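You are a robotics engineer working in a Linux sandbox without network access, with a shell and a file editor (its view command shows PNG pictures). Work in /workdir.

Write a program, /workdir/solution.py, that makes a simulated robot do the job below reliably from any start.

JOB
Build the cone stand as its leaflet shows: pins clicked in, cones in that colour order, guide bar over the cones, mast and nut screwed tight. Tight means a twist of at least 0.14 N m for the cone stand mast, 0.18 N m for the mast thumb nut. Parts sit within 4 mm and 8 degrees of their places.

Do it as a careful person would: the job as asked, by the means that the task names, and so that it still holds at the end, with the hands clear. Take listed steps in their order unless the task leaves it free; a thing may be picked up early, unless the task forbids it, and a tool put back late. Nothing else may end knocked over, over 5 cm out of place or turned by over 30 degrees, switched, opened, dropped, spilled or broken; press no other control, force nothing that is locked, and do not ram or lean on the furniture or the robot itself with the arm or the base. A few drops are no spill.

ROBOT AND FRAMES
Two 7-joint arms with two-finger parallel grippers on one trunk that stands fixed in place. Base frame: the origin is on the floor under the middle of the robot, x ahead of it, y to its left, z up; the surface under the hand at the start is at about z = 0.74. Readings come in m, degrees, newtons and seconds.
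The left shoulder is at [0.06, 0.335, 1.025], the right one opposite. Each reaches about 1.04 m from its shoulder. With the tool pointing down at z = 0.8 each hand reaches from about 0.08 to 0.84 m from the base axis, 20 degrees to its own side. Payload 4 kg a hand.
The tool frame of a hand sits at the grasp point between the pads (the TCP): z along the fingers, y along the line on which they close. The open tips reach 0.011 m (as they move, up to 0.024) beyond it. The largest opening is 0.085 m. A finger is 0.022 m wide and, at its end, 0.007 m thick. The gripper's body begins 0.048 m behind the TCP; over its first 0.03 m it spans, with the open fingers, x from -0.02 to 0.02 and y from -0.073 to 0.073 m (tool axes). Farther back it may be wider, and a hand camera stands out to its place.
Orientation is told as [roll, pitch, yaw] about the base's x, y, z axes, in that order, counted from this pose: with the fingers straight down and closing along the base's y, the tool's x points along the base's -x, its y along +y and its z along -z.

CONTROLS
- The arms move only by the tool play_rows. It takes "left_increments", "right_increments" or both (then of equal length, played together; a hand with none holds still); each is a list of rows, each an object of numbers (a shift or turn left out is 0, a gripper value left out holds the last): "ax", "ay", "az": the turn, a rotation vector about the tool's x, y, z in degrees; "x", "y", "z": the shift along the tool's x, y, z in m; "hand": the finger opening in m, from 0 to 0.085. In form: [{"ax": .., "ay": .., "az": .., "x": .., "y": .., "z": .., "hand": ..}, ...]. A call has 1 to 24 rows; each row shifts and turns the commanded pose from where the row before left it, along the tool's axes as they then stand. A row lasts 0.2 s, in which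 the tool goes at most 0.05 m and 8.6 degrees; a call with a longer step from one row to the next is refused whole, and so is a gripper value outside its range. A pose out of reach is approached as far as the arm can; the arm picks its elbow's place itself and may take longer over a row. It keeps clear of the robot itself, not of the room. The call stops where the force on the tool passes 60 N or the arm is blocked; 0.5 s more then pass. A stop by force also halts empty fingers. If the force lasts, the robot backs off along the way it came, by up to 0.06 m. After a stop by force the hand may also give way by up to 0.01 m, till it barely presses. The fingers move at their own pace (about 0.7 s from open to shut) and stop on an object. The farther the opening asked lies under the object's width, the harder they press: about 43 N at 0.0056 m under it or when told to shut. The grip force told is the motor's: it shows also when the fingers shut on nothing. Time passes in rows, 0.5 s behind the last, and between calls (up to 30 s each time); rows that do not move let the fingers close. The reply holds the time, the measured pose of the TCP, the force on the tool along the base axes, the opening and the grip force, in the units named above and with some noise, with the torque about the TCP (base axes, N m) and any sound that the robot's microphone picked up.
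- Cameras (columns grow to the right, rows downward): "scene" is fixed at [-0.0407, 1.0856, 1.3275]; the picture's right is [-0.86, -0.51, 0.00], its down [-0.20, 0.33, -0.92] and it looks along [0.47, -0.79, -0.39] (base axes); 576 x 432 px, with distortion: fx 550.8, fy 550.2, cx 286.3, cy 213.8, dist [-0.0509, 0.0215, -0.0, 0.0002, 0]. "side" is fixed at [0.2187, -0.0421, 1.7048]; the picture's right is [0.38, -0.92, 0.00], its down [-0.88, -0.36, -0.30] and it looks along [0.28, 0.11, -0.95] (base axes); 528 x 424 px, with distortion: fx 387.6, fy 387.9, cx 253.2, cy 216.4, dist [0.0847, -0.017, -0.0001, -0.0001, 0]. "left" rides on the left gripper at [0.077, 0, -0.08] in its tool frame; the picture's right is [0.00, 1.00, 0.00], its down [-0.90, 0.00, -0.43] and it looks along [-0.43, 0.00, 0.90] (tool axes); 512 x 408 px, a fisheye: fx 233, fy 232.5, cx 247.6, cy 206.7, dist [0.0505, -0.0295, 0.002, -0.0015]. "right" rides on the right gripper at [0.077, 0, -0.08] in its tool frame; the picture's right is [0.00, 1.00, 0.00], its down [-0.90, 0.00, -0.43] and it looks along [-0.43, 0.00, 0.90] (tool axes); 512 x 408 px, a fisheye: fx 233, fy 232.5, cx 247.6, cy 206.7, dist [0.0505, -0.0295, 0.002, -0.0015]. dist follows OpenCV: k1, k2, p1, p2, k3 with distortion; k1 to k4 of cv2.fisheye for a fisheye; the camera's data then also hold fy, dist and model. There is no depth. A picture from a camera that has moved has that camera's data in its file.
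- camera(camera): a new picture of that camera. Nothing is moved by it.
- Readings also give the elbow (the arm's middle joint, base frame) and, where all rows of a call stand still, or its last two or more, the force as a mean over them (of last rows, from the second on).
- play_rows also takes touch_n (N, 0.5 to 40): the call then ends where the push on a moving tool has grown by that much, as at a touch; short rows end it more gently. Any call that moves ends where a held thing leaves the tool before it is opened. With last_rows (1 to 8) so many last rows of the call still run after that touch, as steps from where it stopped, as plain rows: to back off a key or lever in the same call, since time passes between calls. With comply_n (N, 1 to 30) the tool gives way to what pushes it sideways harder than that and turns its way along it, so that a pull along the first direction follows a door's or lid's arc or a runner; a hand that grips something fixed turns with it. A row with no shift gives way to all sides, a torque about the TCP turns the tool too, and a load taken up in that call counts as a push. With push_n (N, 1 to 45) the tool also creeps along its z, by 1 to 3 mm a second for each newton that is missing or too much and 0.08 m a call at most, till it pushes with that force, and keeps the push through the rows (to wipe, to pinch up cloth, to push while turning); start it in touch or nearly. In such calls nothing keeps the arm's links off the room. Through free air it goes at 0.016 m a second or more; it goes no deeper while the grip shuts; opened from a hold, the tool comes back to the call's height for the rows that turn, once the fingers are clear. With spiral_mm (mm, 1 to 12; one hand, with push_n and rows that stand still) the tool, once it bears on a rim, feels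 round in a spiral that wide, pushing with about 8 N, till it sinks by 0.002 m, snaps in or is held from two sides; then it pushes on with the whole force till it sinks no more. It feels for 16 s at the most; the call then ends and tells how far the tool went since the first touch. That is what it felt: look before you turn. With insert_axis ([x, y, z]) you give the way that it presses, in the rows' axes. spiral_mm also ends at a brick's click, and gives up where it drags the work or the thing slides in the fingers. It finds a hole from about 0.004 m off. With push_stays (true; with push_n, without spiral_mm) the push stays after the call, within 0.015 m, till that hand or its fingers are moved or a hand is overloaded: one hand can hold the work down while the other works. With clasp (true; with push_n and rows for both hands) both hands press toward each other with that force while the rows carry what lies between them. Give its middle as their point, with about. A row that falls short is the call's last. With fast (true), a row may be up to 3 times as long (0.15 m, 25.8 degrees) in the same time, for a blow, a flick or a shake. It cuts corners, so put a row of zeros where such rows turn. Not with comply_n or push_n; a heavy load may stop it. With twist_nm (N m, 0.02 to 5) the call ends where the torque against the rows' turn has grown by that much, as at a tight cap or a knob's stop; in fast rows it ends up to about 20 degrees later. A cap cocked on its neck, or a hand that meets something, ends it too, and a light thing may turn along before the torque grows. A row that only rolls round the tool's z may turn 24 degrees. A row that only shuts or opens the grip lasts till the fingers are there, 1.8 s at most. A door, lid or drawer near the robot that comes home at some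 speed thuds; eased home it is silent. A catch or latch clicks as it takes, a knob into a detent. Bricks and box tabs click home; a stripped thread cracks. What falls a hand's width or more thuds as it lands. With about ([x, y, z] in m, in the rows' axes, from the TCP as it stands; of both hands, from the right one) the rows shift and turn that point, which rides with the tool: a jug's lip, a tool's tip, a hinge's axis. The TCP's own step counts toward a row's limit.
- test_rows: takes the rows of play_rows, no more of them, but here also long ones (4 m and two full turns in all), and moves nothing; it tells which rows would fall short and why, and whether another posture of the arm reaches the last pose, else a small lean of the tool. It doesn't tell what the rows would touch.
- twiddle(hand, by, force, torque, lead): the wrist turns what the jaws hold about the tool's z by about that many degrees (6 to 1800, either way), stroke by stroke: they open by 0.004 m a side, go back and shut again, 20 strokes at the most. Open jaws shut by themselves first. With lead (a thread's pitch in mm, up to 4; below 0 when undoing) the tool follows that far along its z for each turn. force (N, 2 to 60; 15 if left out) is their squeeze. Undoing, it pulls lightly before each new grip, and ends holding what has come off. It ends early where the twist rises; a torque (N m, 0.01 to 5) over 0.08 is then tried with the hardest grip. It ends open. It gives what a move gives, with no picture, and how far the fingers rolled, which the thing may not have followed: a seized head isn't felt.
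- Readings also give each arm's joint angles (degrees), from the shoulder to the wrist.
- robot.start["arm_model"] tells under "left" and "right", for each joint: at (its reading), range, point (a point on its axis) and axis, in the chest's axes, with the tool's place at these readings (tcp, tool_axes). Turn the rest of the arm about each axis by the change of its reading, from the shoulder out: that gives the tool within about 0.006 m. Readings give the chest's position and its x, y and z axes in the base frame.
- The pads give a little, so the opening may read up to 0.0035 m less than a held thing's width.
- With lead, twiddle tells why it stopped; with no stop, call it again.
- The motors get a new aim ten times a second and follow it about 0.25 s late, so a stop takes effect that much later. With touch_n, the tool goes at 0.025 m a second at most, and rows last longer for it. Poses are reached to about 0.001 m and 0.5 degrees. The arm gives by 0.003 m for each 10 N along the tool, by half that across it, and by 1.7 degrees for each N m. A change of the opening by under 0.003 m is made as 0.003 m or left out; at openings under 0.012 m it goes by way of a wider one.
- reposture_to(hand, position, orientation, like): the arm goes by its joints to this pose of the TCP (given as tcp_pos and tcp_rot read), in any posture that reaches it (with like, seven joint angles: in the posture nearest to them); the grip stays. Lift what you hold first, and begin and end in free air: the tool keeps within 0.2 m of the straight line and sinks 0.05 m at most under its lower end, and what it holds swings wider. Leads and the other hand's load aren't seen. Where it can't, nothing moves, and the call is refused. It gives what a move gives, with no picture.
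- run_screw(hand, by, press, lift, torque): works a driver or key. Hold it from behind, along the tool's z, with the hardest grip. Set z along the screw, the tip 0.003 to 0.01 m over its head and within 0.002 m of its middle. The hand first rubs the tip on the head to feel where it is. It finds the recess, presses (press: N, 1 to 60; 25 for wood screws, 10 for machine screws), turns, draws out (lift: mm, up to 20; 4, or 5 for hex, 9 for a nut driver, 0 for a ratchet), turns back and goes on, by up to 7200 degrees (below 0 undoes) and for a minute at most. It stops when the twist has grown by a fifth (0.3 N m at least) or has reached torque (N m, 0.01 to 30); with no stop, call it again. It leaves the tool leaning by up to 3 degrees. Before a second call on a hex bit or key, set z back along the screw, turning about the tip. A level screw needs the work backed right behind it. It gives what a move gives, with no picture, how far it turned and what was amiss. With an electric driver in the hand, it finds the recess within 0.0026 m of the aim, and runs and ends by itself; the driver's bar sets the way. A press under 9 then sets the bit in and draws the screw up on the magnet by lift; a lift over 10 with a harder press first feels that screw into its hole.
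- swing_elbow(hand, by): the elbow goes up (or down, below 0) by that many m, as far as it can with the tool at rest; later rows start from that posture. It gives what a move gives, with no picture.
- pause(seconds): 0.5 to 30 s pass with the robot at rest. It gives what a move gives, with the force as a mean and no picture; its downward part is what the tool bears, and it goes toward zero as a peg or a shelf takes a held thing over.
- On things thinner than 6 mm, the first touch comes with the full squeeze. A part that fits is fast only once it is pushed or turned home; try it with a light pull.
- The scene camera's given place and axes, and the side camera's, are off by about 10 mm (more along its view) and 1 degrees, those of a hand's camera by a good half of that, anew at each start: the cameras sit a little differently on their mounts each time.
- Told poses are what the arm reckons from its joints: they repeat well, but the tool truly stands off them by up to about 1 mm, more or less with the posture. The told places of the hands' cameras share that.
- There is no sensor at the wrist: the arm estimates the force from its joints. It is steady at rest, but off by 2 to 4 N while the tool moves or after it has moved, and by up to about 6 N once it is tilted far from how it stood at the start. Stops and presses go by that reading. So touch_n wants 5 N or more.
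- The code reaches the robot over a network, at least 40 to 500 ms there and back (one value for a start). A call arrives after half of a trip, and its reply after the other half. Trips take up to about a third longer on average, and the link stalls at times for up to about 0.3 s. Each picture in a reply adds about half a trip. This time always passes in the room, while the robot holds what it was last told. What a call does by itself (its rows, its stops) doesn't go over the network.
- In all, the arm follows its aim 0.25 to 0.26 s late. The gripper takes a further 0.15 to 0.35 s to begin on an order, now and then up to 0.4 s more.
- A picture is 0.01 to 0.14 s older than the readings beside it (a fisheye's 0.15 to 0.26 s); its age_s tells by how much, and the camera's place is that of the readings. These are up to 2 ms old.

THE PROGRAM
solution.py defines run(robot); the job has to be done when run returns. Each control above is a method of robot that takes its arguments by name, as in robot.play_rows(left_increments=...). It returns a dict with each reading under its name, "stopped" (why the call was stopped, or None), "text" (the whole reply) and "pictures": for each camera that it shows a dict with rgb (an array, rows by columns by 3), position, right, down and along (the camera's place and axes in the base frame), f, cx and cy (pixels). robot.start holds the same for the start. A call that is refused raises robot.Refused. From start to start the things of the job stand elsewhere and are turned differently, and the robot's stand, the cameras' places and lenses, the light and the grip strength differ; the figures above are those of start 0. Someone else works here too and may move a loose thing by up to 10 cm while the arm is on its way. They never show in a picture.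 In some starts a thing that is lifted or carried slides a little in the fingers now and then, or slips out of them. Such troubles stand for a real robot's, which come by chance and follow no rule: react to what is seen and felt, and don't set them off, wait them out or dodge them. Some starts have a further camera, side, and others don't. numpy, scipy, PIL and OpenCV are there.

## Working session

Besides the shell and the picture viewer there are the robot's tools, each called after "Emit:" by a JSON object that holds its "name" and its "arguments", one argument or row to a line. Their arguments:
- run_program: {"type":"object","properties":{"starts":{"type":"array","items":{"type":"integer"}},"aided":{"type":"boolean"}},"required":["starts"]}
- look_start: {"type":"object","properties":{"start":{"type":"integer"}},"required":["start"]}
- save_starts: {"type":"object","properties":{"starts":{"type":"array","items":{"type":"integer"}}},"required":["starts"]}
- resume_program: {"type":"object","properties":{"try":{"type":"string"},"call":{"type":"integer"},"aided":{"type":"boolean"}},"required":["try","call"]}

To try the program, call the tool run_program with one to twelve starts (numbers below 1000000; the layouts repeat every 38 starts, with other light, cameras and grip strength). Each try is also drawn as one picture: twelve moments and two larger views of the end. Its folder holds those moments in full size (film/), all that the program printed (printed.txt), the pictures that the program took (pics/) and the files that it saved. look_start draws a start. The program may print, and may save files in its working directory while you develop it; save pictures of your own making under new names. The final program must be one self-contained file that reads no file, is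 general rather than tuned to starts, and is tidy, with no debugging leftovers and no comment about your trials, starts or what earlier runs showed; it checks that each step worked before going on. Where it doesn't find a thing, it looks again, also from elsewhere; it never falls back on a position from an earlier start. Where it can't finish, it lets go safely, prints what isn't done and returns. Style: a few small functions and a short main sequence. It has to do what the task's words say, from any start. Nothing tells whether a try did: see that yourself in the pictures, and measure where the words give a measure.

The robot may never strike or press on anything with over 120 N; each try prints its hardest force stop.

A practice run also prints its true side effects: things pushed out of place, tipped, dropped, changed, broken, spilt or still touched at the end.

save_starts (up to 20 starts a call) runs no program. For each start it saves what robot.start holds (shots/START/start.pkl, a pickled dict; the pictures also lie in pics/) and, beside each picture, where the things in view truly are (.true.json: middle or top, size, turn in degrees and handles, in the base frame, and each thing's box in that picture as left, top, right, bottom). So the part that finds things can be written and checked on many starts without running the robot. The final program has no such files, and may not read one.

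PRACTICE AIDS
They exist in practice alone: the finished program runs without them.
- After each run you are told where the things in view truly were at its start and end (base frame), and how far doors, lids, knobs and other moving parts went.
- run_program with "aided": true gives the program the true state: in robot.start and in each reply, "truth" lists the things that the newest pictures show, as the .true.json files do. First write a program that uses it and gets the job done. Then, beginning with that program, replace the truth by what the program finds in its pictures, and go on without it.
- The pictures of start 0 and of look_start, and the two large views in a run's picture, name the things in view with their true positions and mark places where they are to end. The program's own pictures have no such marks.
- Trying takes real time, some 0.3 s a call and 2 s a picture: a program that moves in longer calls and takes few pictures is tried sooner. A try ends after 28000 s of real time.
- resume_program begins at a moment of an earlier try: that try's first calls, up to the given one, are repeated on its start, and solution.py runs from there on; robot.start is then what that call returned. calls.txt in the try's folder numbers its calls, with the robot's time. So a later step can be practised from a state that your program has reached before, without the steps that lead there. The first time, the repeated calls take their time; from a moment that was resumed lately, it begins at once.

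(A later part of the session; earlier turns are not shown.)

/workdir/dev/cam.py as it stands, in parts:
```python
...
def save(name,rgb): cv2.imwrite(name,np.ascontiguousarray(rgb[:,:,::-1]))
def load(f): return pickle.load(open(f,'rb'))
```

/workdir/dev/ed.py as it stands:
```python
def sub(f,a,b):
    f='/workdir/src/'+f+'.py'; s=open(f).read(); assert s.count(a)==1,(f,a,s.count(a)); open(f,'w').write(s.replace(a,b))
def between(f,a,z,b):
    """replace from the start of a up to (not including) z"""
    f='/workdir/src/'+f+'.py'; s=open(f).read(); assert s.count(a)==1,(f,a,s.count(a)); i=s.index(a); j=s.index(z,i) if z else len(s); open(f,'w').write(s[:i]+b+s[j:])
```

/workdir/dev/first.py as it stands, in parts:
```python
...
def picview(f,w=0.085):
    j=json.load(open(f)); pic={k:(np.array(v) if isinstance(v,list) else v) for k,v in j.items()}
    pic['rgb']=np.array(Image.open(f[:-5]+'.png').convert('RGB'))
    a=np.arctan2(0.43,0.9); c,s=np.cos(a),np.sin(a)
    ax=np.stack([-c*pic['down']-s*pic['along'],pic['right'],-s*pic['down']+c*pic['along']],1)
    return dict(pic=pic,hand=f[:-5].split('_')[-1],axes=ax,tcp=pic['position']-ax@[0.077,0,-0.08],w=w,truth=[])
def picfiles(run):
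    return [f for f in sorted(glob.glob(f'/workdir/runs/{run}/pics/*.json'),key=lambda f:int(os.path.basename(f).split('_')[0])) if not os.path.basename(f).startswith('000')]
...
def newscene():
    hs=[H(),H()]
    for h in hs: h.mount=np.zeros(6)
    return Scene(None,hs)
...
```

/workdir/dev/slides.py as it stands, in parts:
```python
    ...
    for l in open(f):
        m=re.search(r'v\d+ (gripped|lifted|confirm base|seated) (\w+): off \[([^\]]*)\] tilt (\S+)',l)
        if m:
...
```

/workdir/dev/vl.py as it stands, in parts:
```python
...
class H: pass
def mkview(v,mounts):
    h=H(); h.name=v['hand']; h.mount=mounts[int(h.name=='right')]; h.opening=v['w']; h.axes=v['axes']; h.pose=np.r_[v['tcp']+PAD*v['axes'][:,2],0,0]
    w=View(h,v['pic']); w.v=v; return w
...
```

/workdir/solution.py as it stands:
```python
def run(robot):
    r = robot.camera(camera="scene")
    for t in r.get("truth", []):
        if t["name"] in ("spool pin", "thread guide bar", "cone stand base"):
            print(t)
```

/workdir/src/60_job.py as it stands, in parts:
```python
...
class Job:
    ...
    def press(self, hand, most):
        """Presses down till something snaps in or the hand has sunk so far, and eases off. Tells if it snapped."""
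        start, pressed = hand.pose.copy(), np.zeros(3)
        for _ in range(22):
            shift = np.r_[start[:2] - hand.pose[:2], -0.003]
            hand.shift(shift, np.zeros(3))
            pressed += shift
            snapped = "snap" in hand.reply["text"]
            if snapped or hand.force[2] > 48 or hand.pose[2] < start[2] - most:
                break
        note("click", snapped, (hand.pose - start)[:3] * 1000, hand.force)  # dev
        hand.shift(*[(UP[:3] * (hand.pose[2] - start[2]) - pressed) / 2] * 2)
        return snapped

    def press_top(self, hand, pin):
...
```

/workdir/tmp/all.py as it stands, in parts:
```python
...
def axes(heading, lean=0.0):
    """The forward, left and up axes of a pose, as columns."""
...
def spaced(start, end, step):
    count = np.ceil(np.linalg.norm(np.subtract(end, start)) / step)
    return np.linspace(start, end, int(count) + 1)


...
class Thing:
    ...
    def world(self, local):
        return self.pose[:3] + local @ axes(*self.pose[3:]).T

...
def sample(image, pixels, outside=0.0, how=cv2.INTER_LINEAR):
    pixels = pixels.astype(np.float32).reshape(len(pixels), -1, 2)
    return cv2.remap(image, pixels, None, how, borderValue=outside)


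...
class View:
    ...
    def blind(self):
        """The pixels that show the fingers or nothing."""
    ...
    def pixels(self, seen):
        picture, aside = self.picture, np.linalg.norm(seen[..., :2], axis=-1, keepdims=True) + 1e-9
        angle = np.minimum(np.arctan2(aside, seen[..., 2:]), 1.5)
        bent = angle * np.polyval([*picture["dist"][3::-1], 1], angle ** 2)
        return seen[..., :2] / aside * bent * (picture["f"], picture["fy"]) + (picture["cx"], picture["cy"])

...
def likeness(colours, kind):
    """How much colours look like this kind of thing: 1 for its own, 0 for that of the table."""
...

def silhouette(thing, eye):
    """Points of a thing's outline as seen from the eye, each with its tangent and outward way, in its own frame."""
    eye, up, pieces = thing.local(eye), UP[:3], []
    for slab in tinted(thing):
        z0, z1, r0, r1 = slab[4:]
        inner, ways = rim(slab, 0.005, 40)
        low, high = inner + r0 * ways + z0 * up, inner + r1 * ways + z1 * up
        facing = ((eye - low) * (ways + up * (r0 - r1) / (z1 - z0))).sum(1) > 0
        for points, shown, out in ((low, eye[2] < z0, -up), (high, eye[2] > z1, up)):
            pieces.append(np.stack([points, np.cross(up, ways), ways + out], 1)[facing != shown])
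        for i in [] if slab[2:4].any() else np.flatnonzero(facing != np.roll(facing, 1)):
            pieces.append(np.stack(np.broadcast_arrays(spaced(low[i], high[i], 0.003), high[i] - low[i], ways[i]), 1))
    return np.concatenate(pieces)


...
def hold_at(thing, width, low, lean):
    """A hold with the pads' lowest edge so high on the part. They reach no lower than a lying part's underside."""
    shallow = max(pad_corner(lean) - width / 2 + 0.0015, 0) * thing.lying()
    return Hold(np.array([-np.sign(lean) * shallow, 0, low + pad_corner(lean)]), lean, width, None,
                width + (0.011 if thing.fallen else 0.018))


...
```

```bash
cd /workdir; sed -n 231,258p runs/046_start140/calls.txt | cut -d' ' -f1,2 | tr '\n' ';'; echo;  sed -n 166,186p runs/046_start140/calls.txt | cut -d' ' -f1,2 | tr '\n' ';'; echo; grep -h '] click' runs/04[02]*/log.txt | awk '{print $3}' | sort | uniq -c; grep -h '] click' runs/042*/log.txt | cut -d' ' -f3- | head -20
```

```text
231 446.4;232 447.9;233 450.3;234 451.3;235 452.3;236 453.3;237 454.4;238 455.9;239 456.9;240 458.0;241 459.0;242 460.7;243 462.2;244 463.5;245 464.7;246 466.0;247 467.2;248 468.4;249 469.6;250 470.8;251 472.0;252 473.4;253 474.6;254 480.5;255 482.0;256 483.0;257 483.3;258 484.9;
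166 353.7;167 355.1;168 357.3;169 358.4;170 359.6;171 361.2;172 362.4;173 363.6;174 364.9;175 366.1;176 367.3;177 368.5;178 369.7;179 371.0;180 372.4;181 373.6;182 377.4;183 378.5;184 379.5;185 379.8;186 381.2;
      1 False
     72 True
True [ 0.142 -0.021 -4.8  ] [-5.9 -0.8 15.3]
True [ 0.123  0.279 -6.173] [-3.7  0.1 17.2]
True [ 0.128  0.092 -3.9  ] [-2.3  1.4 11.6]
True [ 0.769  0.21  -7.699] [-3.8  0.4 22.8]
True [-0.02  -0.359 -3.691] [-9.  -1.5 12.8]
True [ 0.991  0.244 -6.173] [-4.3  2.9 21.8]
True [ 0.693 -0.478 -5.615] [-3.9 -0.6 20.1]
True [ 0.379 -0.035 -6.782] [-7.7 -0.1 23.1]
True [-0.056 -0.214 -4.989] [-4.5  0.7 14.4]
True [ 0.226 -0.013 -5.994] [-5.8  2.5 18.1]
True [-0.055  0.081 -5.491] [-1.2  1.6 15.3]
True [ 0.743 -0.481 -5.7  ] [-3.8  1.3 18.9]
True [ 0.847  0.099 -6.399] [-5.1  0.4 22. ]
True [ 0.103 -0.126 -5.491] [-5.1  1.1 20. ]
True [ 0.38  -0.207 -5.2  ] [-2.9  2.2 17.4]
True [ 0.479  0.096 -4.3  ] [-5.3  1.  12.8]
True [ 0.298  0.026 -5.191] [-10.1   2.6  20.9]
True [-0.047  0.095 -5.7  ] [-5.2  2.7 19. ]
True [ 0.636  0.121 -5.9  ] [-6.4 -2.6 16.8]
True [ 0.249  0.063 -5.865] [-6.2 -1.7 21.3]
```

```bash
cd /workdir; cat > dev/cams.py <<'E'
from first import *
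run=sys.argv[1]; a,b=int(sys.argv[2]),int(sys.argv[3])
calls=[l.split() for l in open(f'/workdir/runs/{run}/calls.txt') if 'camera' in l]
for c,f in zip(calls,picfiles(run)):
    v=picview(f); p=v['tcp']+PAD*v['axes'][:,2]
    if a<=int(c[0])<=b and p[2]<1.04: print(c[0],c[1],os.path.basename(f)[:-5],p.round(3),'lean %.0f'%np.degrees(np.arctan2(v['axes'][2,0],-v['axes'][2,2])))
E
./py cams.py 046_start140 250 560; cat > dev/mont.py <<'E'
import cv2,sys,numpy as np
ims=[cv2.resize(cv2.imread('/workdir/runs/'+sys.argv[1]+'/'+n+'.png'),(450,360),interpolation=cv2.INTER_AREA) for n in sys.argv[2:]]
while len(ims)%3: ims.append(0*ims[0])
cv2.imwrite('/workdir/tmp/m.png',np.vstack([np.hstack(ims[i:i+3]) for i in range(0,len(ims),3)]))
E
```

```text
257 483.3 295_left [0.432 0.175 0.868] lean 0
260 486.2 299_left [0.432 0.176 0.806] lean 0
269 499.5 308_left [0.616 0.313 0.875] lean 1
279 521.6 319_left [ 0.693 -0.054  0.868] lean 25
284 526.6 324_left [ 0.693 -0.053  0.809] lean 25
294 543.5 335_left [0.617 0.242 0.879] lean 25
303 563.4 344_right [ 0.678 -0.154  0.868] lean 15
306 566.3 347_right [ 0.679 -0.154  0.808] lean 15
350 669.5 394_left [0.649 0.108 0.859] lean 0
353 674.2 398_left [0.651 0.108 0.859] lean 0
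356 678.9 401_left [0.65  0.107 0.859] lean -0
359 683.6 404_left [0.649 0.108 0.859] lean 0
363 695.8 408_right [0.601 0.073 0.86 ] lean -0
366 700.6 411_right [0.603 0.072 0.861] lean 0
369 705.4 414_right [0.603 0.072 0.859] lean 0
372 710.2 418_right [0.603 0.073 0.86 ] lean 0
377 724.1 423_left [0.646 0.106 0.868] lean 0
380 726.9 426_left [0.649 0.107 0.832] lean 0
430 820.7 478_left [0.562 0.001 0.87 ] lean -0
433 823.6 481_left [0.561 0.    0.806] lean -0
441 835.1 490_left [0.618 0.173 0.875] lean -0
464 871.7 513_left [ 0.517 -0.098  0.868] lean -0
467 874.4 517_left [ 0.517 -0.099  0.859] lean -0
477 888.5 527_left [0.614 0.314 0.94 ] lean 0
485 904.6 535_left [ 0.597 -0.076  0.87 ] lean 15
488 907.4 538_left [ 0.595 -0.075  0.862] lean 15
496 918.8 546_left [0.617 0.244 0.942] lean 15
508 937.9 559_left [ 0.38  -0.018  0.87 ] lean -0
511 940.6 562_left [ 0.381 -0.019  0.859] lean -0
520 952.7 571_left [0.618 0.173 0.94 ] lean 0
529 970.9 581_left [0.474 0.353 0.852] lean 0
534 976.3 586_left [0.473 0.351 0.771] lean 1
544 992.4 596_left [0.676 0.244 0.998] lean -0
558 1012.5 610_left [0.419 0.103 0.855] lean 15
```

```bash
cd /workdir; sed -n 433,465p runs/046_start140/calls.txt | cut -d' ' -f1,2 | tr '\n' ';'; echo; sed -n 269,279p runs/046_start140/calls.txt | cut -d' ' -f1,2 | tr '\n' ';'; ./py mont.py 046_start140 pics/308_left pics/481_left pics/490_left
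```

```text
433 823.6;434 826.3;435 827.3;436 829.0;437 830.2;438 831.2;439 833.8;440 834.8;441 835.1;442 836.4;443 837.4;444 838.7;445 840.2;446 841.3;447 842.3;448 843.7;449 844.7;450 845.7;451 847.1;452 848.1;453 849.1;454 850.6;455 851.6;456 852.7;457 857.1;458 858.5;459 859.5;460 864.5;461 868.8;462 870.3;463 871.4;464 871.7;465 873.1;
269 499.5;270 500.9;271 505.3;272 506.9;273 508.0;274 512.3;275 517.5;276 519.2;277 520.3;278 521.3;279 521.6;
```

View /workdir/tmp/m.png

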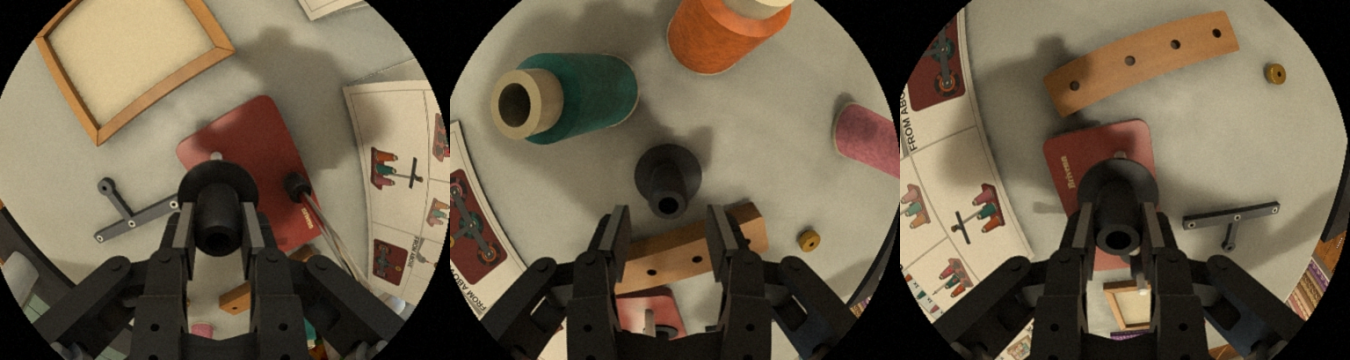

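Emit:
{"name": "resume_program", "arguments": {
  "try": "046_start140",
  "call": 463,
  "aided": true
}}

```text
start 140: the program ran to its end; ended at 871 s after 1 calls; force stops 0; side effects: cones seat0 is still touched; picture: runs/048_start140/film.png
truly, at the start (base frame, m): cone stand base middle [0.638, 0.244, 0.748], turned -89.0 degrees; cone holder middle [0.677, -0.155, 0.762], turned 75.0 degrees; hemming thread cone middle [0.516, -0.099, 0.789], turned 159.0 degrees; cone holder middle [0.431, 0.176, 0.762], turned 173.0 degrees; hemming thread cone middle [0.594, -0.075, 0.789], turned 93.0 degrees; cone holder middle [0.693, -0.054, 0.762], turned -69.0 degrees; hemming thread cone middle [0.38, -0.019, 0.789], turned -78.0 degrees; thread guide bar middle [0.471, 0.322, 0.746], turned -3.0 degrees; cone stand mast middle [0.644, 0.096, 0.869], turned -77.0 degrees; spool pin middle [0.503, 0.063, 0.796], turned -77.0 degrees; spool pin middle [0.547, 0.073, 0.796], turned -77.0 degrees; spool pin middle [0.591, 0.083, 0.796], turned -77.0 degrees; mast thumb nut middle [0.417, 0.102, 0.747], turned -84.0 degrees; pin block middle [0.576, 0.08, 0.753], turned -77.0 degrees; quilt block frame middle [0.595, 0.485, 0.749], turned -90.0 degrees; cone stand leaflet middle [0.866, 0.1, 0.873], turned -92.0 degrees
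truly, at the end (base frame, m): cone stand base middle [0.638, 0.244, 0.748], turned -89.0 degrees; cone holder middle [0.424, -0.53, 1.063], turned 37.0 degrees; hemming thread cone middle [0.516, -0.099, 0.789], turned 159.0 degrees; cone holder middle [0.614, 0.313, 0.778], turned 172.0 degrees; hemming thread cone middle [0.594, -0.075, 0.789], turned 93.0 degrees; cone holder middle [0.616, 0.243, 0.778], turned -60.0 degrees; hemming thread cone middle [0.38, -0.019, 0.789], turned -78.0 degrees; thread guide bar middle [0.471, 0.322, 0.746], turned -3.0 degrees; cone stand mast middle [0.675, 0.245, 0.859], turned -60.0 degrees; spool pin middle [0.614, 0.313, 0.786], turned -78.0 degrees; spool pin middle [0.616, 0.243, 0.786], turned -47.0 degrees; spool pin middle [0.619, 0.173, 0.786], turned -76.0 degrees; mast thumb nut middle [0.417, 0.102, 0.747], turned -84.0 degrees; pin block middle [0.576, 0.08, 0.753], turned -77.0 degrees; cone stand leaflet middle [0.866, 0.1, 0.873], turned -92.0 degrees
{'name': 'cone stand base', 'centre': [0.638, 0.244, 0.748], 'size': [0.206, 0.115, 0.016], 'yaw': -89.0, 'tilt': 0, 'foot_top_z': [0.74, 0.756]}
{'name': 'thread guide bar', 'centre': [0.471, 0.322, 0.746], 'size': [0.16, 0.078, 0.012], 'yaw': -3.0, 'tilt': 0, 'foot_top_z': [0.74, 0.752]}
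{'name': 'spool pin', 'centre': [0.614, 0.313, 0.786], 'size': [0.012, 0.012, 0.08], 'yaw': -78.0, 'tilt': 1, 'foot_top_z': [0.746, 0.826]}
{'name': 'spool pin', 'centre': [0.616, 0.243, 0.786], 'size': [0.012, 0.012, 0.08], 'yaw': -47.0, 'tilt': 1, 'foot_top_z': [0.746, 0.826]}
{'name': 'spool pin', 'centre': [0.619, 0.173, 0.786], 'size': [0.012, 0.012, 0.08], 'yaw': -76.0, 'tilt': 4, 'foot_top_z': [0.746, 0.827]}
```

```bash
cd /workdir; grep -h 'fitted pin' runs/0{35,38,40,42}*/log.txt | grep -oE 'pin\([^)]*\)' | sed -E 's/pin\([^,]*,[^,]*,//; s/ y[-0-9]*//' | sort | uniq -c; echo; cat > dev/pinz.py <<'E'
from vl import *
import collections
for run in sorted(glob.glob('/workdir/runs/04[02]_*')+glob.glob('/workdir/runs/03[58]_*')):
    seen=[]
    for f in sorted(glob.glob(run+'/v*.pkl'))[30:]:
        v=load(f)
        for t in v['truth']:
            if t['name']=='spool pin' and 0.7865<t['centre'][2]<0.793 and t['tilt']<8 and v['label'] not in('survey','calibrate'): seen.append((f[-7:-4],v['label'],t['centre'],t['foot_top_z'],t['tilt']))
    if seen: print(run[-12:],len(seen),seen[0],seen[-1])
E
./py pinz.py; ./py cams.py 046_start145 130 440 | awk '{printf "%s %s %s%s%s%s | ",$1,$2,$4,$5,$6,$7}'; grep -hE 'peck|deeper' runs/04[02]*/log.txt | grep -c deeper
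```

```text
      1 0.738 t90)
     33 0.746 t0)
     57 0.746 t1)
     12 0.746 t2)
      5 0.746 t3)
      1 0.746 t4)
      1 0.746 t5)
      3 0.747 t0)
      1 0.754 t90)
      2 0.755 t90)

/040_start97 71 ('039', 'seated', [0.608, 0.146, 0.787], [0.747, 0.827], 0) ('109', 'stroke', [0.608, 0.146, 0.787], [0.747, 0.827], 0)
042_start109 66 ('046', 'seated', [0.562, 0.027, 0.787], [0.747, 0.827], 1) ('121', 'stroke', [0.562, 0.027, 0.787], [0.747, 0.827], 0)
042_start111 72 ('039', 'seated', [0.666, 0.203, 0.787], [0.747, 0.827], 0) ('120', 'stroke', [0.666, 0.203, 0.787], [0.747, 0.827], 0)
137 278.1 [0.5110.0040.87] | 140 280.3 [0.510.0040.855]lean | 150 293.8 [0.6060.250.822]lean | 168 316.0 [0.5560.0040.869]lean | 171 318.2 [0.5560.0050.859]lean | 180 329.6 [0.5980.180.825]lean | 204 364.4 [0.6010.0070.869]lean | 207 366.8 [0.60.0040.855]lean | 215 377.0 [0.5910.1090.823]lean | 236 404.4 [0.454-0.0820.869] | 239 406.9 [0.453-0.0820.806] | 247 419.2 [0.6050.2480.875]lean | 256 439.8 [0.685-0.0630.87 | 259 442.1 [0.684-0.0630.809] | 268 453.3 [0.5980.1790.879]lean | 277 471.4 [0.683-0.2290.869] | 280 473.8 [0.685-0.2310.809] | 288 484.5 [0.5930.110.879]lean | 298 506.7 [0.602-0.1150.869] | 338 574.8 [0.699-0.1440.869] | 343 578.7 [0.698-0.1450.862] | 353 591.1 [0.6050.2490.941]lean | 363 609.5 [0.584-0.270.868] | 366 611.7 [0.582-0.2690.862] | 376 624.2 [0.5990.180.943]lean | 386 646.2 [0.321-0.1060.87 | 390 649.2 [0.32-0.1050.859] | 399 659.7 [0.5920.1090.94] | 408 676.6 [0.4390.2170.852]lean | 413 680.7 [0.4390.2170.772]lean | 423 693.8 [0.6570.1750.999]lean | 431 707.3 [0.527-0.120.854] | 434 709.8 [0.526-0.120.778] | 2
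```

```bash
cd /workdir; for r in 040_start97 042_start109 042_start111; do grep -B5 'fitted pin.*0\.747' runs/$r/log.txt | head -7 | cut -c1-150; echo; done; grep -B12 -A3 'click False' runs/04[02]*/log.txt | cut -d' ' -f2- | cut -c1-150 | grep -v see; grep -hE -B3 -A3 '\] top ' runs/0{39,43}*/log.txt | cut -c1-140 | grep -vE 'see|SETB' | head -20
```

```text
[409]    joints [ 0.609  0.147  0.817 60.2   25.   ] [60.7, 61.3, 60.1, 79.7, -29.7, 57.5, -66.6]
[409] rim 0.1
[409] peck 0 [-0.577 -0.427 -4.5  ]
[409] click True [ 0.11   0.316 -4.491] [-2.5 -1.7 12.5]
[422] v39 seated pin: off [ 0.7 -0.5  0.4] tilt 0 w 0.0119
[426] v40 fitted pin base(0.63,0.149,0.74 y-83 t0) pin(0.608,0.146,0.747 y-47 t0)

[435]    joints [  0.561   0.026   0.812 -59.901  -0.2  ] [17.3, 53.0, -28.7, 71.6, 26.2, 61.9, 11.3]
[435] rim 0.0
[435] peck 0 [-0.009  0.265 -5.501]
[435] click True [ 0.128  0.092 -3.9  ] [-2.3  1.4 11.6]
[449] v46 seated pin: off [0.6 1.  1. ] tilt 1 w 0.012
[453] v47 fitted pin base(0.542,-0.044,0.74 y91 t0) pin(0.562,0.027,0.747 y83 t0)
--


peck 9 [-2.054  1.309 -0.448]
peck 10 [ 0.446 -1.491 -0.448]
peck 11 [ 1.088  2.426 -0.8  ]
peck 12 [-1.763 -0.901 -0.864]
peck 13 [ 2.467 -1.374 -1.116]
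peck 14 [-1.303  2.103 -1.2  ]
peck 15 [-0.732 -2.604 -1.152]
peck 16 [ 1.666  1.663 -1.384]
peck 17 [-2.992  0.092 -1.616]
peck 18 [ 2.832 -1.911 -2.3  ]
peck 19 [-0.27   3.193 -2.383]
peck 20 [-2.682 -2.499 -2.8  ]
click False [  0.412   0.798 -12.323] [ 4.  11.3 36.6]
v68 seated pin: off [-2.8  0.7 12.2] tilt 27 w 0.0118
top False [-0.183  0.007 -6.761]
SETBACK the pin doesn't click in [[45.3, 51.7, -0.9, 82.0, 56.3, 67.6, 51.4], [-58.2, 19.2, -42.9, 78.3, 13.0, 87.2, 16.2]]
[226] peck 3 [ 1.023  0.636 -0.2  ]
[226] peck 4 [-1.582  0.32  -4.3  ]
[246] v32 seated pin: off [ 1.3 -0.1  0.8] tilt 1 w 0.0119
[246] top True [ 1.156 -0.261  7.243]
[246] click True [-0.612  0.443 -5.8  ] [ 0.3 -0.9 14.7]
[262] v33 fitted pin base(0.652,0.125,0.74 y-91 t0) pin(0.631,0.196,0.746 y-78 t0)
[262] plan pin 1.8 left 0.047 25 20.0 [12.0, 46.7, -2.4, 69.0, 2.1, 64.5, -34.6]
--
[282] peck 0 [-0.04  -0.729  0.265]
[282] peck 1 [-0.949  0.864 -3.1  ]
[294] v39 seated pin: off [-0.  -0.6  0.8] tilt 0 w 0.0116
[294] top True [1.225 0.335 7.789]
[294] click True [-0.831  0.169 -6.871] [-1.6 -1.7 23.8]
[311] v40 fitted pin base(0.652,0.125,0.74 y-91 t0) pin(0.63,0.125,0.746 y-46 t0)
[311] plan pin 0.7 right 0.045 15 80.0 [-45.0, 16.0, -23.1, 78.5, 6.4, 86.5, 22.0]
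--
[339] peck 0 [ 0.083  0.768 -0.395]
[339] peck 1 [-0.645  0.37  -4.9  ]
[353] v46 seated pin: off [ 1.4 -0.3  0.5] tilt 0 w 0.0119
[353] top True [ 1.08  -0.303  6.737]
```

```bash
cd /workdir; cat > dev/e85.py <<'E'
from ed import *
sub('60_job','''        """Presses down till something snaps in or the hand has sunk so far, and eases off. Tells if it snapped."""
        start, pressed = hand.pose.copy(), np.zeros(3)
''','''        """Presses down till a little after a snap or till the hand has sunk so far, and eases off. Tells if it snapped."""
        start, pressed, snapped = hand.pose.copy(), np.zeros(3), 0
''')
sub('60_job','''            snapped = "snap" in hand.reply["text"]
            if snapped or hand.force[2] > 48 or hand.pose[2] < start[2] - most:''','''            snapped += bool(snapped or "snap" in hand.reply["text"])
            if snapped > 2 or hand.force[2] > 48 or hand.pose[2] < start[2] - most:''')
sub('60_job','''        return snapped
''','''        return snapped > 0
''')
E
./py e85.py; grep -hE '\] plan (mast|pin) ' runs/0{35,38,40,42,43}*/log.txt | awk '{print $3,$7}' | sort | uniq -c | tr '\n' ';'; cat > dev/held.py <<'E'
from first import *
out=[]
for run in sorted(glob.glob('/workdir/runs/04[0234]_*')+glob.glob('/workdir/runs/03[458]_*')):
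    for f in sorted(glob.glob(run+'/v*.pkl')):
        v=load(f)
        if v.get('held') is not None and v['things'][v['held']][0] in('mast','pin') and v['label'] in('lifted','confirm base','seated'):
            out.append((f,v['things'][v['held']][0],v['label'],round(v['hold'][1]/5)*5))
pickle.dump(out,open('/workdir/tmp/held.pkl','wb')); print(len(out))
seen={}
for f,k,l,lean in out:
    if l=='confirm base': seen.setdefault((k,lean),f)
print(sorted(seen))
ims=[cv2.putText(cv2.resize(load(f)['pic']['rgb'],(340,272),interpolation=cv2.INTER_AREA),str(k),(5,20),0,.6,(255,255,0),2) for k,f in sorted(seen.items())][:12]
while len(ims)%4: ims.append(0*ims[0])
save('/workdir/tmp/m.png',np.vstack([np.hstack(ims[i:i+4]) for i in range(0,len(ims),4)]))
E
./py held.py
```

```text
     39 mast -40;      1 mast 55;      1 pin -50;     44 pin 0;     21 pin 15;     31 pin 25;      4 pin 35;      1 pin 45;     10 pin 55;      3 pin 65;478
[('mast', -40), ('mast', 55), ('pin', -50), ('pin', 0), ('pin', 15), ('pin', 25), ('pin', 35), ('pin', 45), ('pin', 55), ('pin', 65)]
```

View /workdir/tmp/m.png

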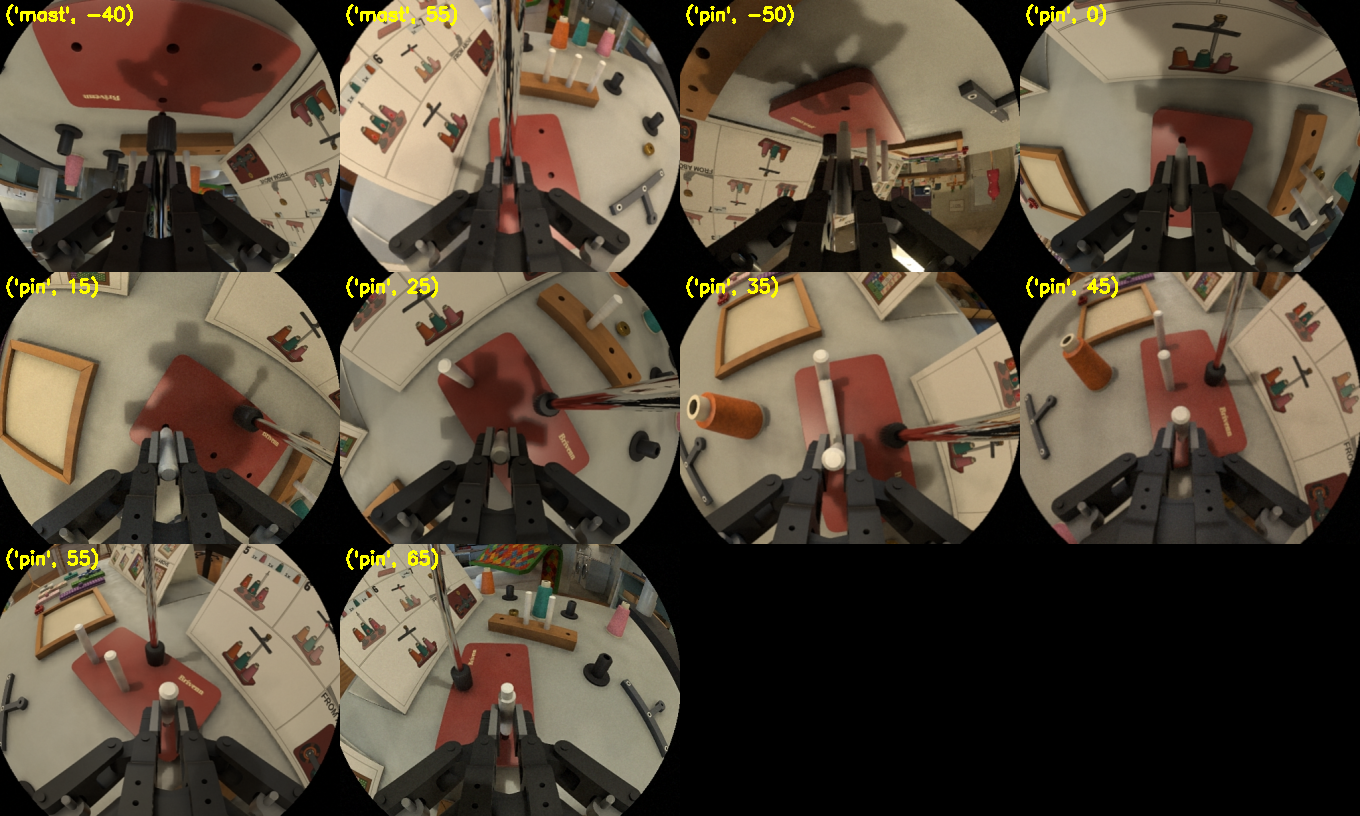

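```bash
cd /workdir; cat > dev/e86.py <<'E'
from ed import *
sub('40_eyes','''def silhouette(thing, eye):''','''def mast_in_hand(view, hand):
    """How far the held mast has slid down and tilted in the fingers, by its dark foot, and how well that is seen."""
    _, _, _, _, z0, z1, radius, _ = hand.held.slabs[0]
    sides = np.array([(0, side * radius, z) for side in (-1, 1) for z in spaced(z0 + 0.002, z1 - 0.002, 0.004)])
    ends = np.array([(x * radius, y * radius, z) for z in (z0, z1) for y in (-0.7, 0.7) for x in (-0.7, 0.7)])
    past = np.sign(ends[:, 2:] - (z0 + z1) / 2) * UP[:3] * 0.0015
    local = np.r_[sides * (1, 0.9, 1), sides * (1, 0.4, 1), ends - past, sides * (1, 1.1, 1), ends + past]
    slides, tilts = np.mgrid[-0.012:0.13:0.0015, -75:76].reshape(2, -1)
    turned = axes(hand.pose[3], hand.pose[4] - hand.hold.lean + tilts)
    points = hand.pose[:3] + (local - hand.hold.offset - slides[:, None, None] * UP[:3]) @ np.swapaxes(turned, 1, 2)
    dark = np.where(view.blind(), np.float32(0.5), likeness(view.colours * (1, 1, 1, 0), "mast"))
    inside, beside, beyond = np.split(sample(dark, view.pixels(view.seen(points))), [-len(sides) - 8, -8], axis=1)
    scores = inside.mean(1) - 0.6 * beside.mean(1) - 0.4 * beyond.reshape(-1, 4, 2).min(2).mean(1)
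    best = scores.argmax()
    return slides[best], tilts[best], scores[best]


def silhouette(thing, eye):''')
E
./py e86.py; cat > dev/held2.py <<'E'
from first import *
def fake(v,hold):
    h=H(); h.pose=v['pose']; h.held=Thing('mast'); h.hold=Hold(*hold); return h
rows=[]
for f,k,l,lean in load('/workdir/tmp/held.pkl'):
    if k!='mast' or lean>0: continue
    v=load(f); w=mkview(v,v['mounts']); h=fake(v,v['hold'])
    t0=time.time(); s,p,sc=mast_in_hand(w,h); dt=time.time()-t0
    t=[t for t in v['truth'] if 'mast' in t['name'] and 'nut' not in t['name']]
    th=Thing('mast',v['things'][v['held']][1]); off=(np.array(t[0]['centre'])-th.world(UP[:3]*th.height/2))@axes(h.pose[3])*1e3 if t else np.full(3,np.nan)
    rows.append((s*1e3,p,sc,-off[2],off[0],t[0]['tilt'] if t else -1))
    if abs(s*1e3+off[2])>3.5 or abs(p)>4 or sc<0.35: print(f[14:],l,np.round(rows[-1],2))
R=np.array(rows); print(len(R),'dt',dt,'slide err',(R[:,0]-R[:,3]).mean(),(R[:,0]-R[:,3]).std(),'pivot',R[:,1].mean(),R[:,1].std(),'score',np.percentile(R[:,2],[0,10,50]))
for run,name,low in (('046_start141','096_right',0.041),('046_start144','100_left',0.041),('046_start144','100_left',0.048)):
    S=newscene(); S.mounts[0][5]=S.mounts[1][5]=0.013
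    v=picview(f'/workdir/runs/{run}/pics/{name}.json',0.0096); ax=v['axes']
    v['pose']=np.r_[v['tcp']+PAD*ax[:,2],np.degrees(np.arctan2(ax[0,1],-ax[1,1])),np.degrees(np.arctan2(ax[2,0],-ax[2,2]))]
    print(run,v['pose'],mast_in_hand(mkview(v,S.mounts),fake(v,hold_at(Thing('mast'),0.01,low,-40))))
E
./py held2.py
```

```text
Traceback (most recent call last):
  File "/workdir/dev/held2.py", line 7, in <module>
    v=load(f); w=mkview(v,v['mounts']); h=fake(v,v['hold'])
                                          ~~~~^^^^^^^^^^^^^
  File "/workdir/dev/held2.py", line 3, in fake
    h=H(); h.pose=v['pose']; h.held=Thing('mast'); h.hold=Hold(*hold); return h
                                                          ~~~~^^^^^^^
TypeError: Hold.__new__() missing 1 required positional argument: 'opening'
```

```bash
cd /workdir && cp old/final_b.py solution.py && ls && wc -l src/* && cat build.sh && cat src/10_head* src/20_things*
```

```text
build.sh
dev
old
pics
py
runs
shots
solution.py
src
start0
tmp
truth.py
   37 src/10_head.py
  133 src/20_things.py
  168 src/30_hand.py
  287 src/40_eyes.py
   70 src/40_truth.py
  154 src/45_scene.py
  232 src/50_plan.py
  463 src/60_job.py
   36 src/90_dev.py
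 1580 total
cd /workdir; cat src/10_head.py src/20_things.py src/30_hand.py src/40_eyes.py src/45_scene.py src/50_plan.py src/60_job.py > tmp/all.py
if [ "$1" = final ]; then grep -v '# dev$' tmp/all.py | sed -E 's/, label=None//; s/(scene\.look\(hand), "[a-z ]*"( \+ thing\.kind)?\)/\1)/' > solution.py; else cat tmp/all.py src/90_dev.py $1 > solution.py; fi
"""Builds the cone stand: mast, pins, holders, cones, guide bar and nut, in the leaflet's order.

Lengths are in metres and angles in degrees. A pose is (x, y, z, heading, lean). That of a thing is
taken at its foot, and it stands upright at lean 0. That of a hand is taken between the pad ends; its
camera is on the side of the heading, and the fingers lean that way. The jaws close along a level line.
"""
from collections import namedtuple
from contextlib import suppress
from itertools import permutations, product

import cv2
import numpy as np
from scipy.sparse.csgraph import dijkstra
from scipy.spatial.transform import Rotation

TABLE = 0.74
UP = np.array([0, 0, 1.0, 0, 0])


class Setback(Exception):
    """A step went wrong and may be tried again after a new look."""


def axes(heading, lean=0.0):
    """The forward, left and up axes of a pose, as columns."""
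    heading, lean = np.broadcast_arrays(np.radians(heading), np.radians(lean))
    out = np.stack([np.cos(heading), np.sin(heading), 0 * heading], -1)
    cos, sin = np.cos(lean)[..., None], np.sin(lean)[..., None]
    forward, up = out * cos + UP[:3] * sin, UP[:3] * cos - out * sin
    return np.stack([forward, np.cross(up, forward), up], -1)


def spaced(start, end, step):
    count = np.ceil(np.linalg.norm(np.subtract(end, start)) / step)
    return np.linspace(start, end, int(count) + 1)


# ---------------------------------------------------------------- the kit

def disc(z0, z1, r0, r1=None):
    return 0, 0, 0, 0, z0, z1, r0, r1 or r0


def box(x, y, length, width, z0, z1, corner=1):
    return x, y, length / 2 - corner, width / 2 - corner, z0, z1, corner, corner


COLOURS = ["orange", "teal", "pink"]
SCENERY = ["leaflet", "frame"]
SHAPES = {kind: np.array(slabs) / 1000 for kind, slabs in {
    "table": [box(0, 0, 4000, 4000, -100, 0)],
    "base": [box(0, 0, 206, 114.5, 4.5, 16, corner=12.5)],
    "block": [box(0, 0, 190, 44, 2, 25, corner=5)],
    "mast": [disc(12, 38, 12), disc(38, 195, 5), disc(195, 200, 9), disc(200, 226, 3)],
    "pin": [disc(10, 79, 6.3), disc(0, 10, 4)],
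    "holder": [disc(1, 5, 26.5), disc(5, 42, 12.3), disc(42, 45, 10)],
    "bar": [disc(1, 11.5, 10.7), box(30, 0, 60, 12.6, 1, 9), box(60, 0, 16.4, 160, 0, 9)],
    "nut": [disc(4, 15, 11.6)],
    "leaflet": [box(96 + 11 * step, 220, 196 - 22 * step, 880, 38 * step, 38 * step + 38) for step in range(7)],
    # The wooden frame of another kit, which may lie beside this one and looks much like the nut at its corners.
    "frame": [box(0, y, 179, 14, 0, 18) for y in (-82.5, 82.5)] + [box(x, 0, 14, 179, 0, 18) for x in (-82.5, 82.5)],
    # The leaflet's two dark red pictures, up its slope and to the left.
    "print": [box(222, 150, 24, 86, 0, 1), box(63, -102, 38, 123, 0, 1, corner=6),
              box(34, -102, 40, 123, 0, 1, corner=6)],
    **dict.fromkeys(COLOURS, [disc(4.5, 82.5, 25.4, 16.6), disc(0, 4.5, 26.5), disc(82.5, 98, 13, 11)])}.items()}
MAST_HOLE = (0, 0.0385)
PIN_HOLES = [(-0.07, -0.0215), (0, -0.0215), (0.07, -0.0215)]
BLOCK_SEATS = {"mast": [(0.07, 0, 0.016)], "pin": [(0.015, 0, 0.016), (-0.03, 0, 0.016), (-0.075, 0, 0.016)]}
LEAFLET_LEAN = 60.3
DRAWN_CONES = [(0.043, 0.121, 0), (0.042, 0.101, 0), (0.038, 0.083, 0)]  # on the leaflet, in the order of PIN_HOLES

# The height of the foot and the lean of a part that lies on its side.
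LYING = {"mast": (0.012, 91), "pin": (0.006, 90), "holder": (0.026, 110.5), "nut": (0.0125, 90),
         **dict.fromkeys(COLOURS, (0.0263, 96.6))}
ATTITUDES = {"bar": [(0, 0)], **{kind: [lying, (0, 0)] for kind, lying in LYING.items()}}

# Leans of the hand against an upright part, each with a cost. The steep ones serve for fallen parts.
LEANS = {0: 0, 15: 0.5, 25: 1.3, 35: 2.5, 45: 4, 55: 6, 65: 9}
STEEP_LEANS = {55: 0, 90: 0, -90: 0, -40: 0.5, 65: 0.5, 45: 0.5, -50: 1, -25: 1,
               **dict.fromkeys((75, 105, 120, 135, 150, -65, -77, -105, -120, -135), 1.5)}

# Places to take a part, best first: its width there and the height of the pads' lowest edge on it.
# Studs are taken low, so that they don't pivot in the fingers while they feel for their holes.
GRIPS = {"mast": [(0.010, low) for low in (0.041, 0.048, 0.056)],
         "pin": [(0.012, low) for low in (0.032, 0.046, 0.060)],
         "holder": [(0.025, 0.024)], "nut": [(0.025, 0.0015)], **dict.fromkeys(COLOURS, [(0.022, 0.088)])}
LYING_GRIPS = {"mast": [(0.010, low) for low in (0.045, 0.065, 0.09, 0.125, 0.16)],
               "pin": [(0.012, low) for low in (0.032, 0.018, 0.046, 0.060, 0.004)],
               "holder": [(0.025, 0.015), (0.025, 0.025)], "nut": [(0.025, -0.002)],
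               **dict.fromkeys(COLOURS, [(0.043, 0.035), (0.022, 0.085), (0.038, 0.056), (0.047, 0.014)])}
COLLAR = (0.018, 0.186)


def outline_distance(slab, local, z):
    """Level distance from points in a thing's own frame to a slab's outline at height z; inside is below 0."""
    x, y, half_length, half_width, z0, z1, r0, r1 = slab
    dx, dy = abs(local[..., 0] - x) - half_length, abs(local[..., 1] - y) - half_width
    radius = r0 + (r1 - r0) * np.clip((z - z0) / max(z1 - z0, 1e-9), 0, 1)
    return np.hypot(np.maximum(dx, 0), np.maximum(dy, 0)) + np.minimum(np.maximum(dx, dy), 0) - radius


def rim(slab, step, least):
    """Points round a slab without its rounding, at height 0, and the outward direction at each."""
    x, y, half_length, half_width, _, _, radius, _ = slab
    corners = np.repeat([(1, -1), (1, 1), (-1, 1), (-1, -1), (1, -1)], 2, axis=0)[1:] * (half_length, half_width)
    knots = np.c_[corners, np.arange(9) // 2 * np.pi / 2 * radius]
    arcs = np.r_[0, np.cumsum(np.linalg.norm(np.diff(knots, axis=0), axis=1))]
    along = np.linspace(0, arcs[-1], max(int(arcs[-1] / step), least), endpoint=False)
    dx, dy, turn = (np.interp(along, arcs, column) for column in knots.T)
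    return np.c_[x + dx, y + dy, 0 * dx], axes(np.degrees(turn / radius))[..., 0]


def rings(slab, step, rise, least):
    """Closed lines of points round a slab, from its foot to its top."""
    inner, ways = rim(slab, step, least)
    z, radius = np.linspace(slab[[4, 6]], slab[[5, 7]], int((slab[5] - slab[4]) / rise) + 2).T[..., None, None]
    return inner + radius * ways + z * UP[:3]


def core(slabs):
    """Points a little under the sides of the slabs."""
    return np.concatenate([np.concatenate(rings(slab * [1, 1, 1, 1, 1, 1, 0.7, 0.7], 0.02, 0.01, 6)) for slab in slabs])


class Thing:
    def __init__(self, kind, pose=None, seat=None):
        self.kind, self.slabs, self.height = kind, SHAPES[kind], SHAPES[kind][:, 5].max()
        self.pose = np.array(np.zeros(5) if pose is None else pose, float)
        self.seat = seat  # the thing that it sits in, and its place there
        self.home = None  # where it was first found
        self.laid = np.zeros(3)  # the way that its top pointed when a hand put it down
        self.lost, self.held, self.fallen, self.turned = pose is None and not seat, False, False, 0

    def root(self):
        return self.seat[0] if self.seat else self

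    def place(self, x, y, z=0.0, turn=0.0):
        """The pose of something that stands at (x, y, z) of this thing's frame."""
        return self.pose + np.r_[axes(*self.pose[3:]) @ [x, y, z], turn, 0]

    def local(self, points):
        return (points - self.pose[:3]) @ axes(*self.pose[3:])

    def distance(self, points):
        local = self.local(points)
        z = local[..., 2]
        return np.min([np.hypot(np.maximum(outline_distance(slab, local, z), 0), z - np.clip(z, slab[4], slab[5]))
                       for slab in self.slabs], axis=0)

    def world(self, local):
        return self.pose[:3] + local @ axes(*self.pose[3:]).T

    def skin(self):
        """Points all over its sides, in its own frame."""
        return np.concatenate([np.concatenate(rings(slab, 0.02, 0.015, 8)) for slab in self.slabs])

    def flipped(self):
        """Its pose when turned end over end."""
        return np.r_[self.world(UP[:3] * self.height), self.pose[3] + 180, 180 - self.pose[4]]

    def lying(self):
        return abs(self.pose[4]) > 45

    def top(self):
        return self.pose[2] + (self.slabs[:, 6].max() if self.lying() else self.height)


TABLE_TOP = Thing("table", UP * TABLE)
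```

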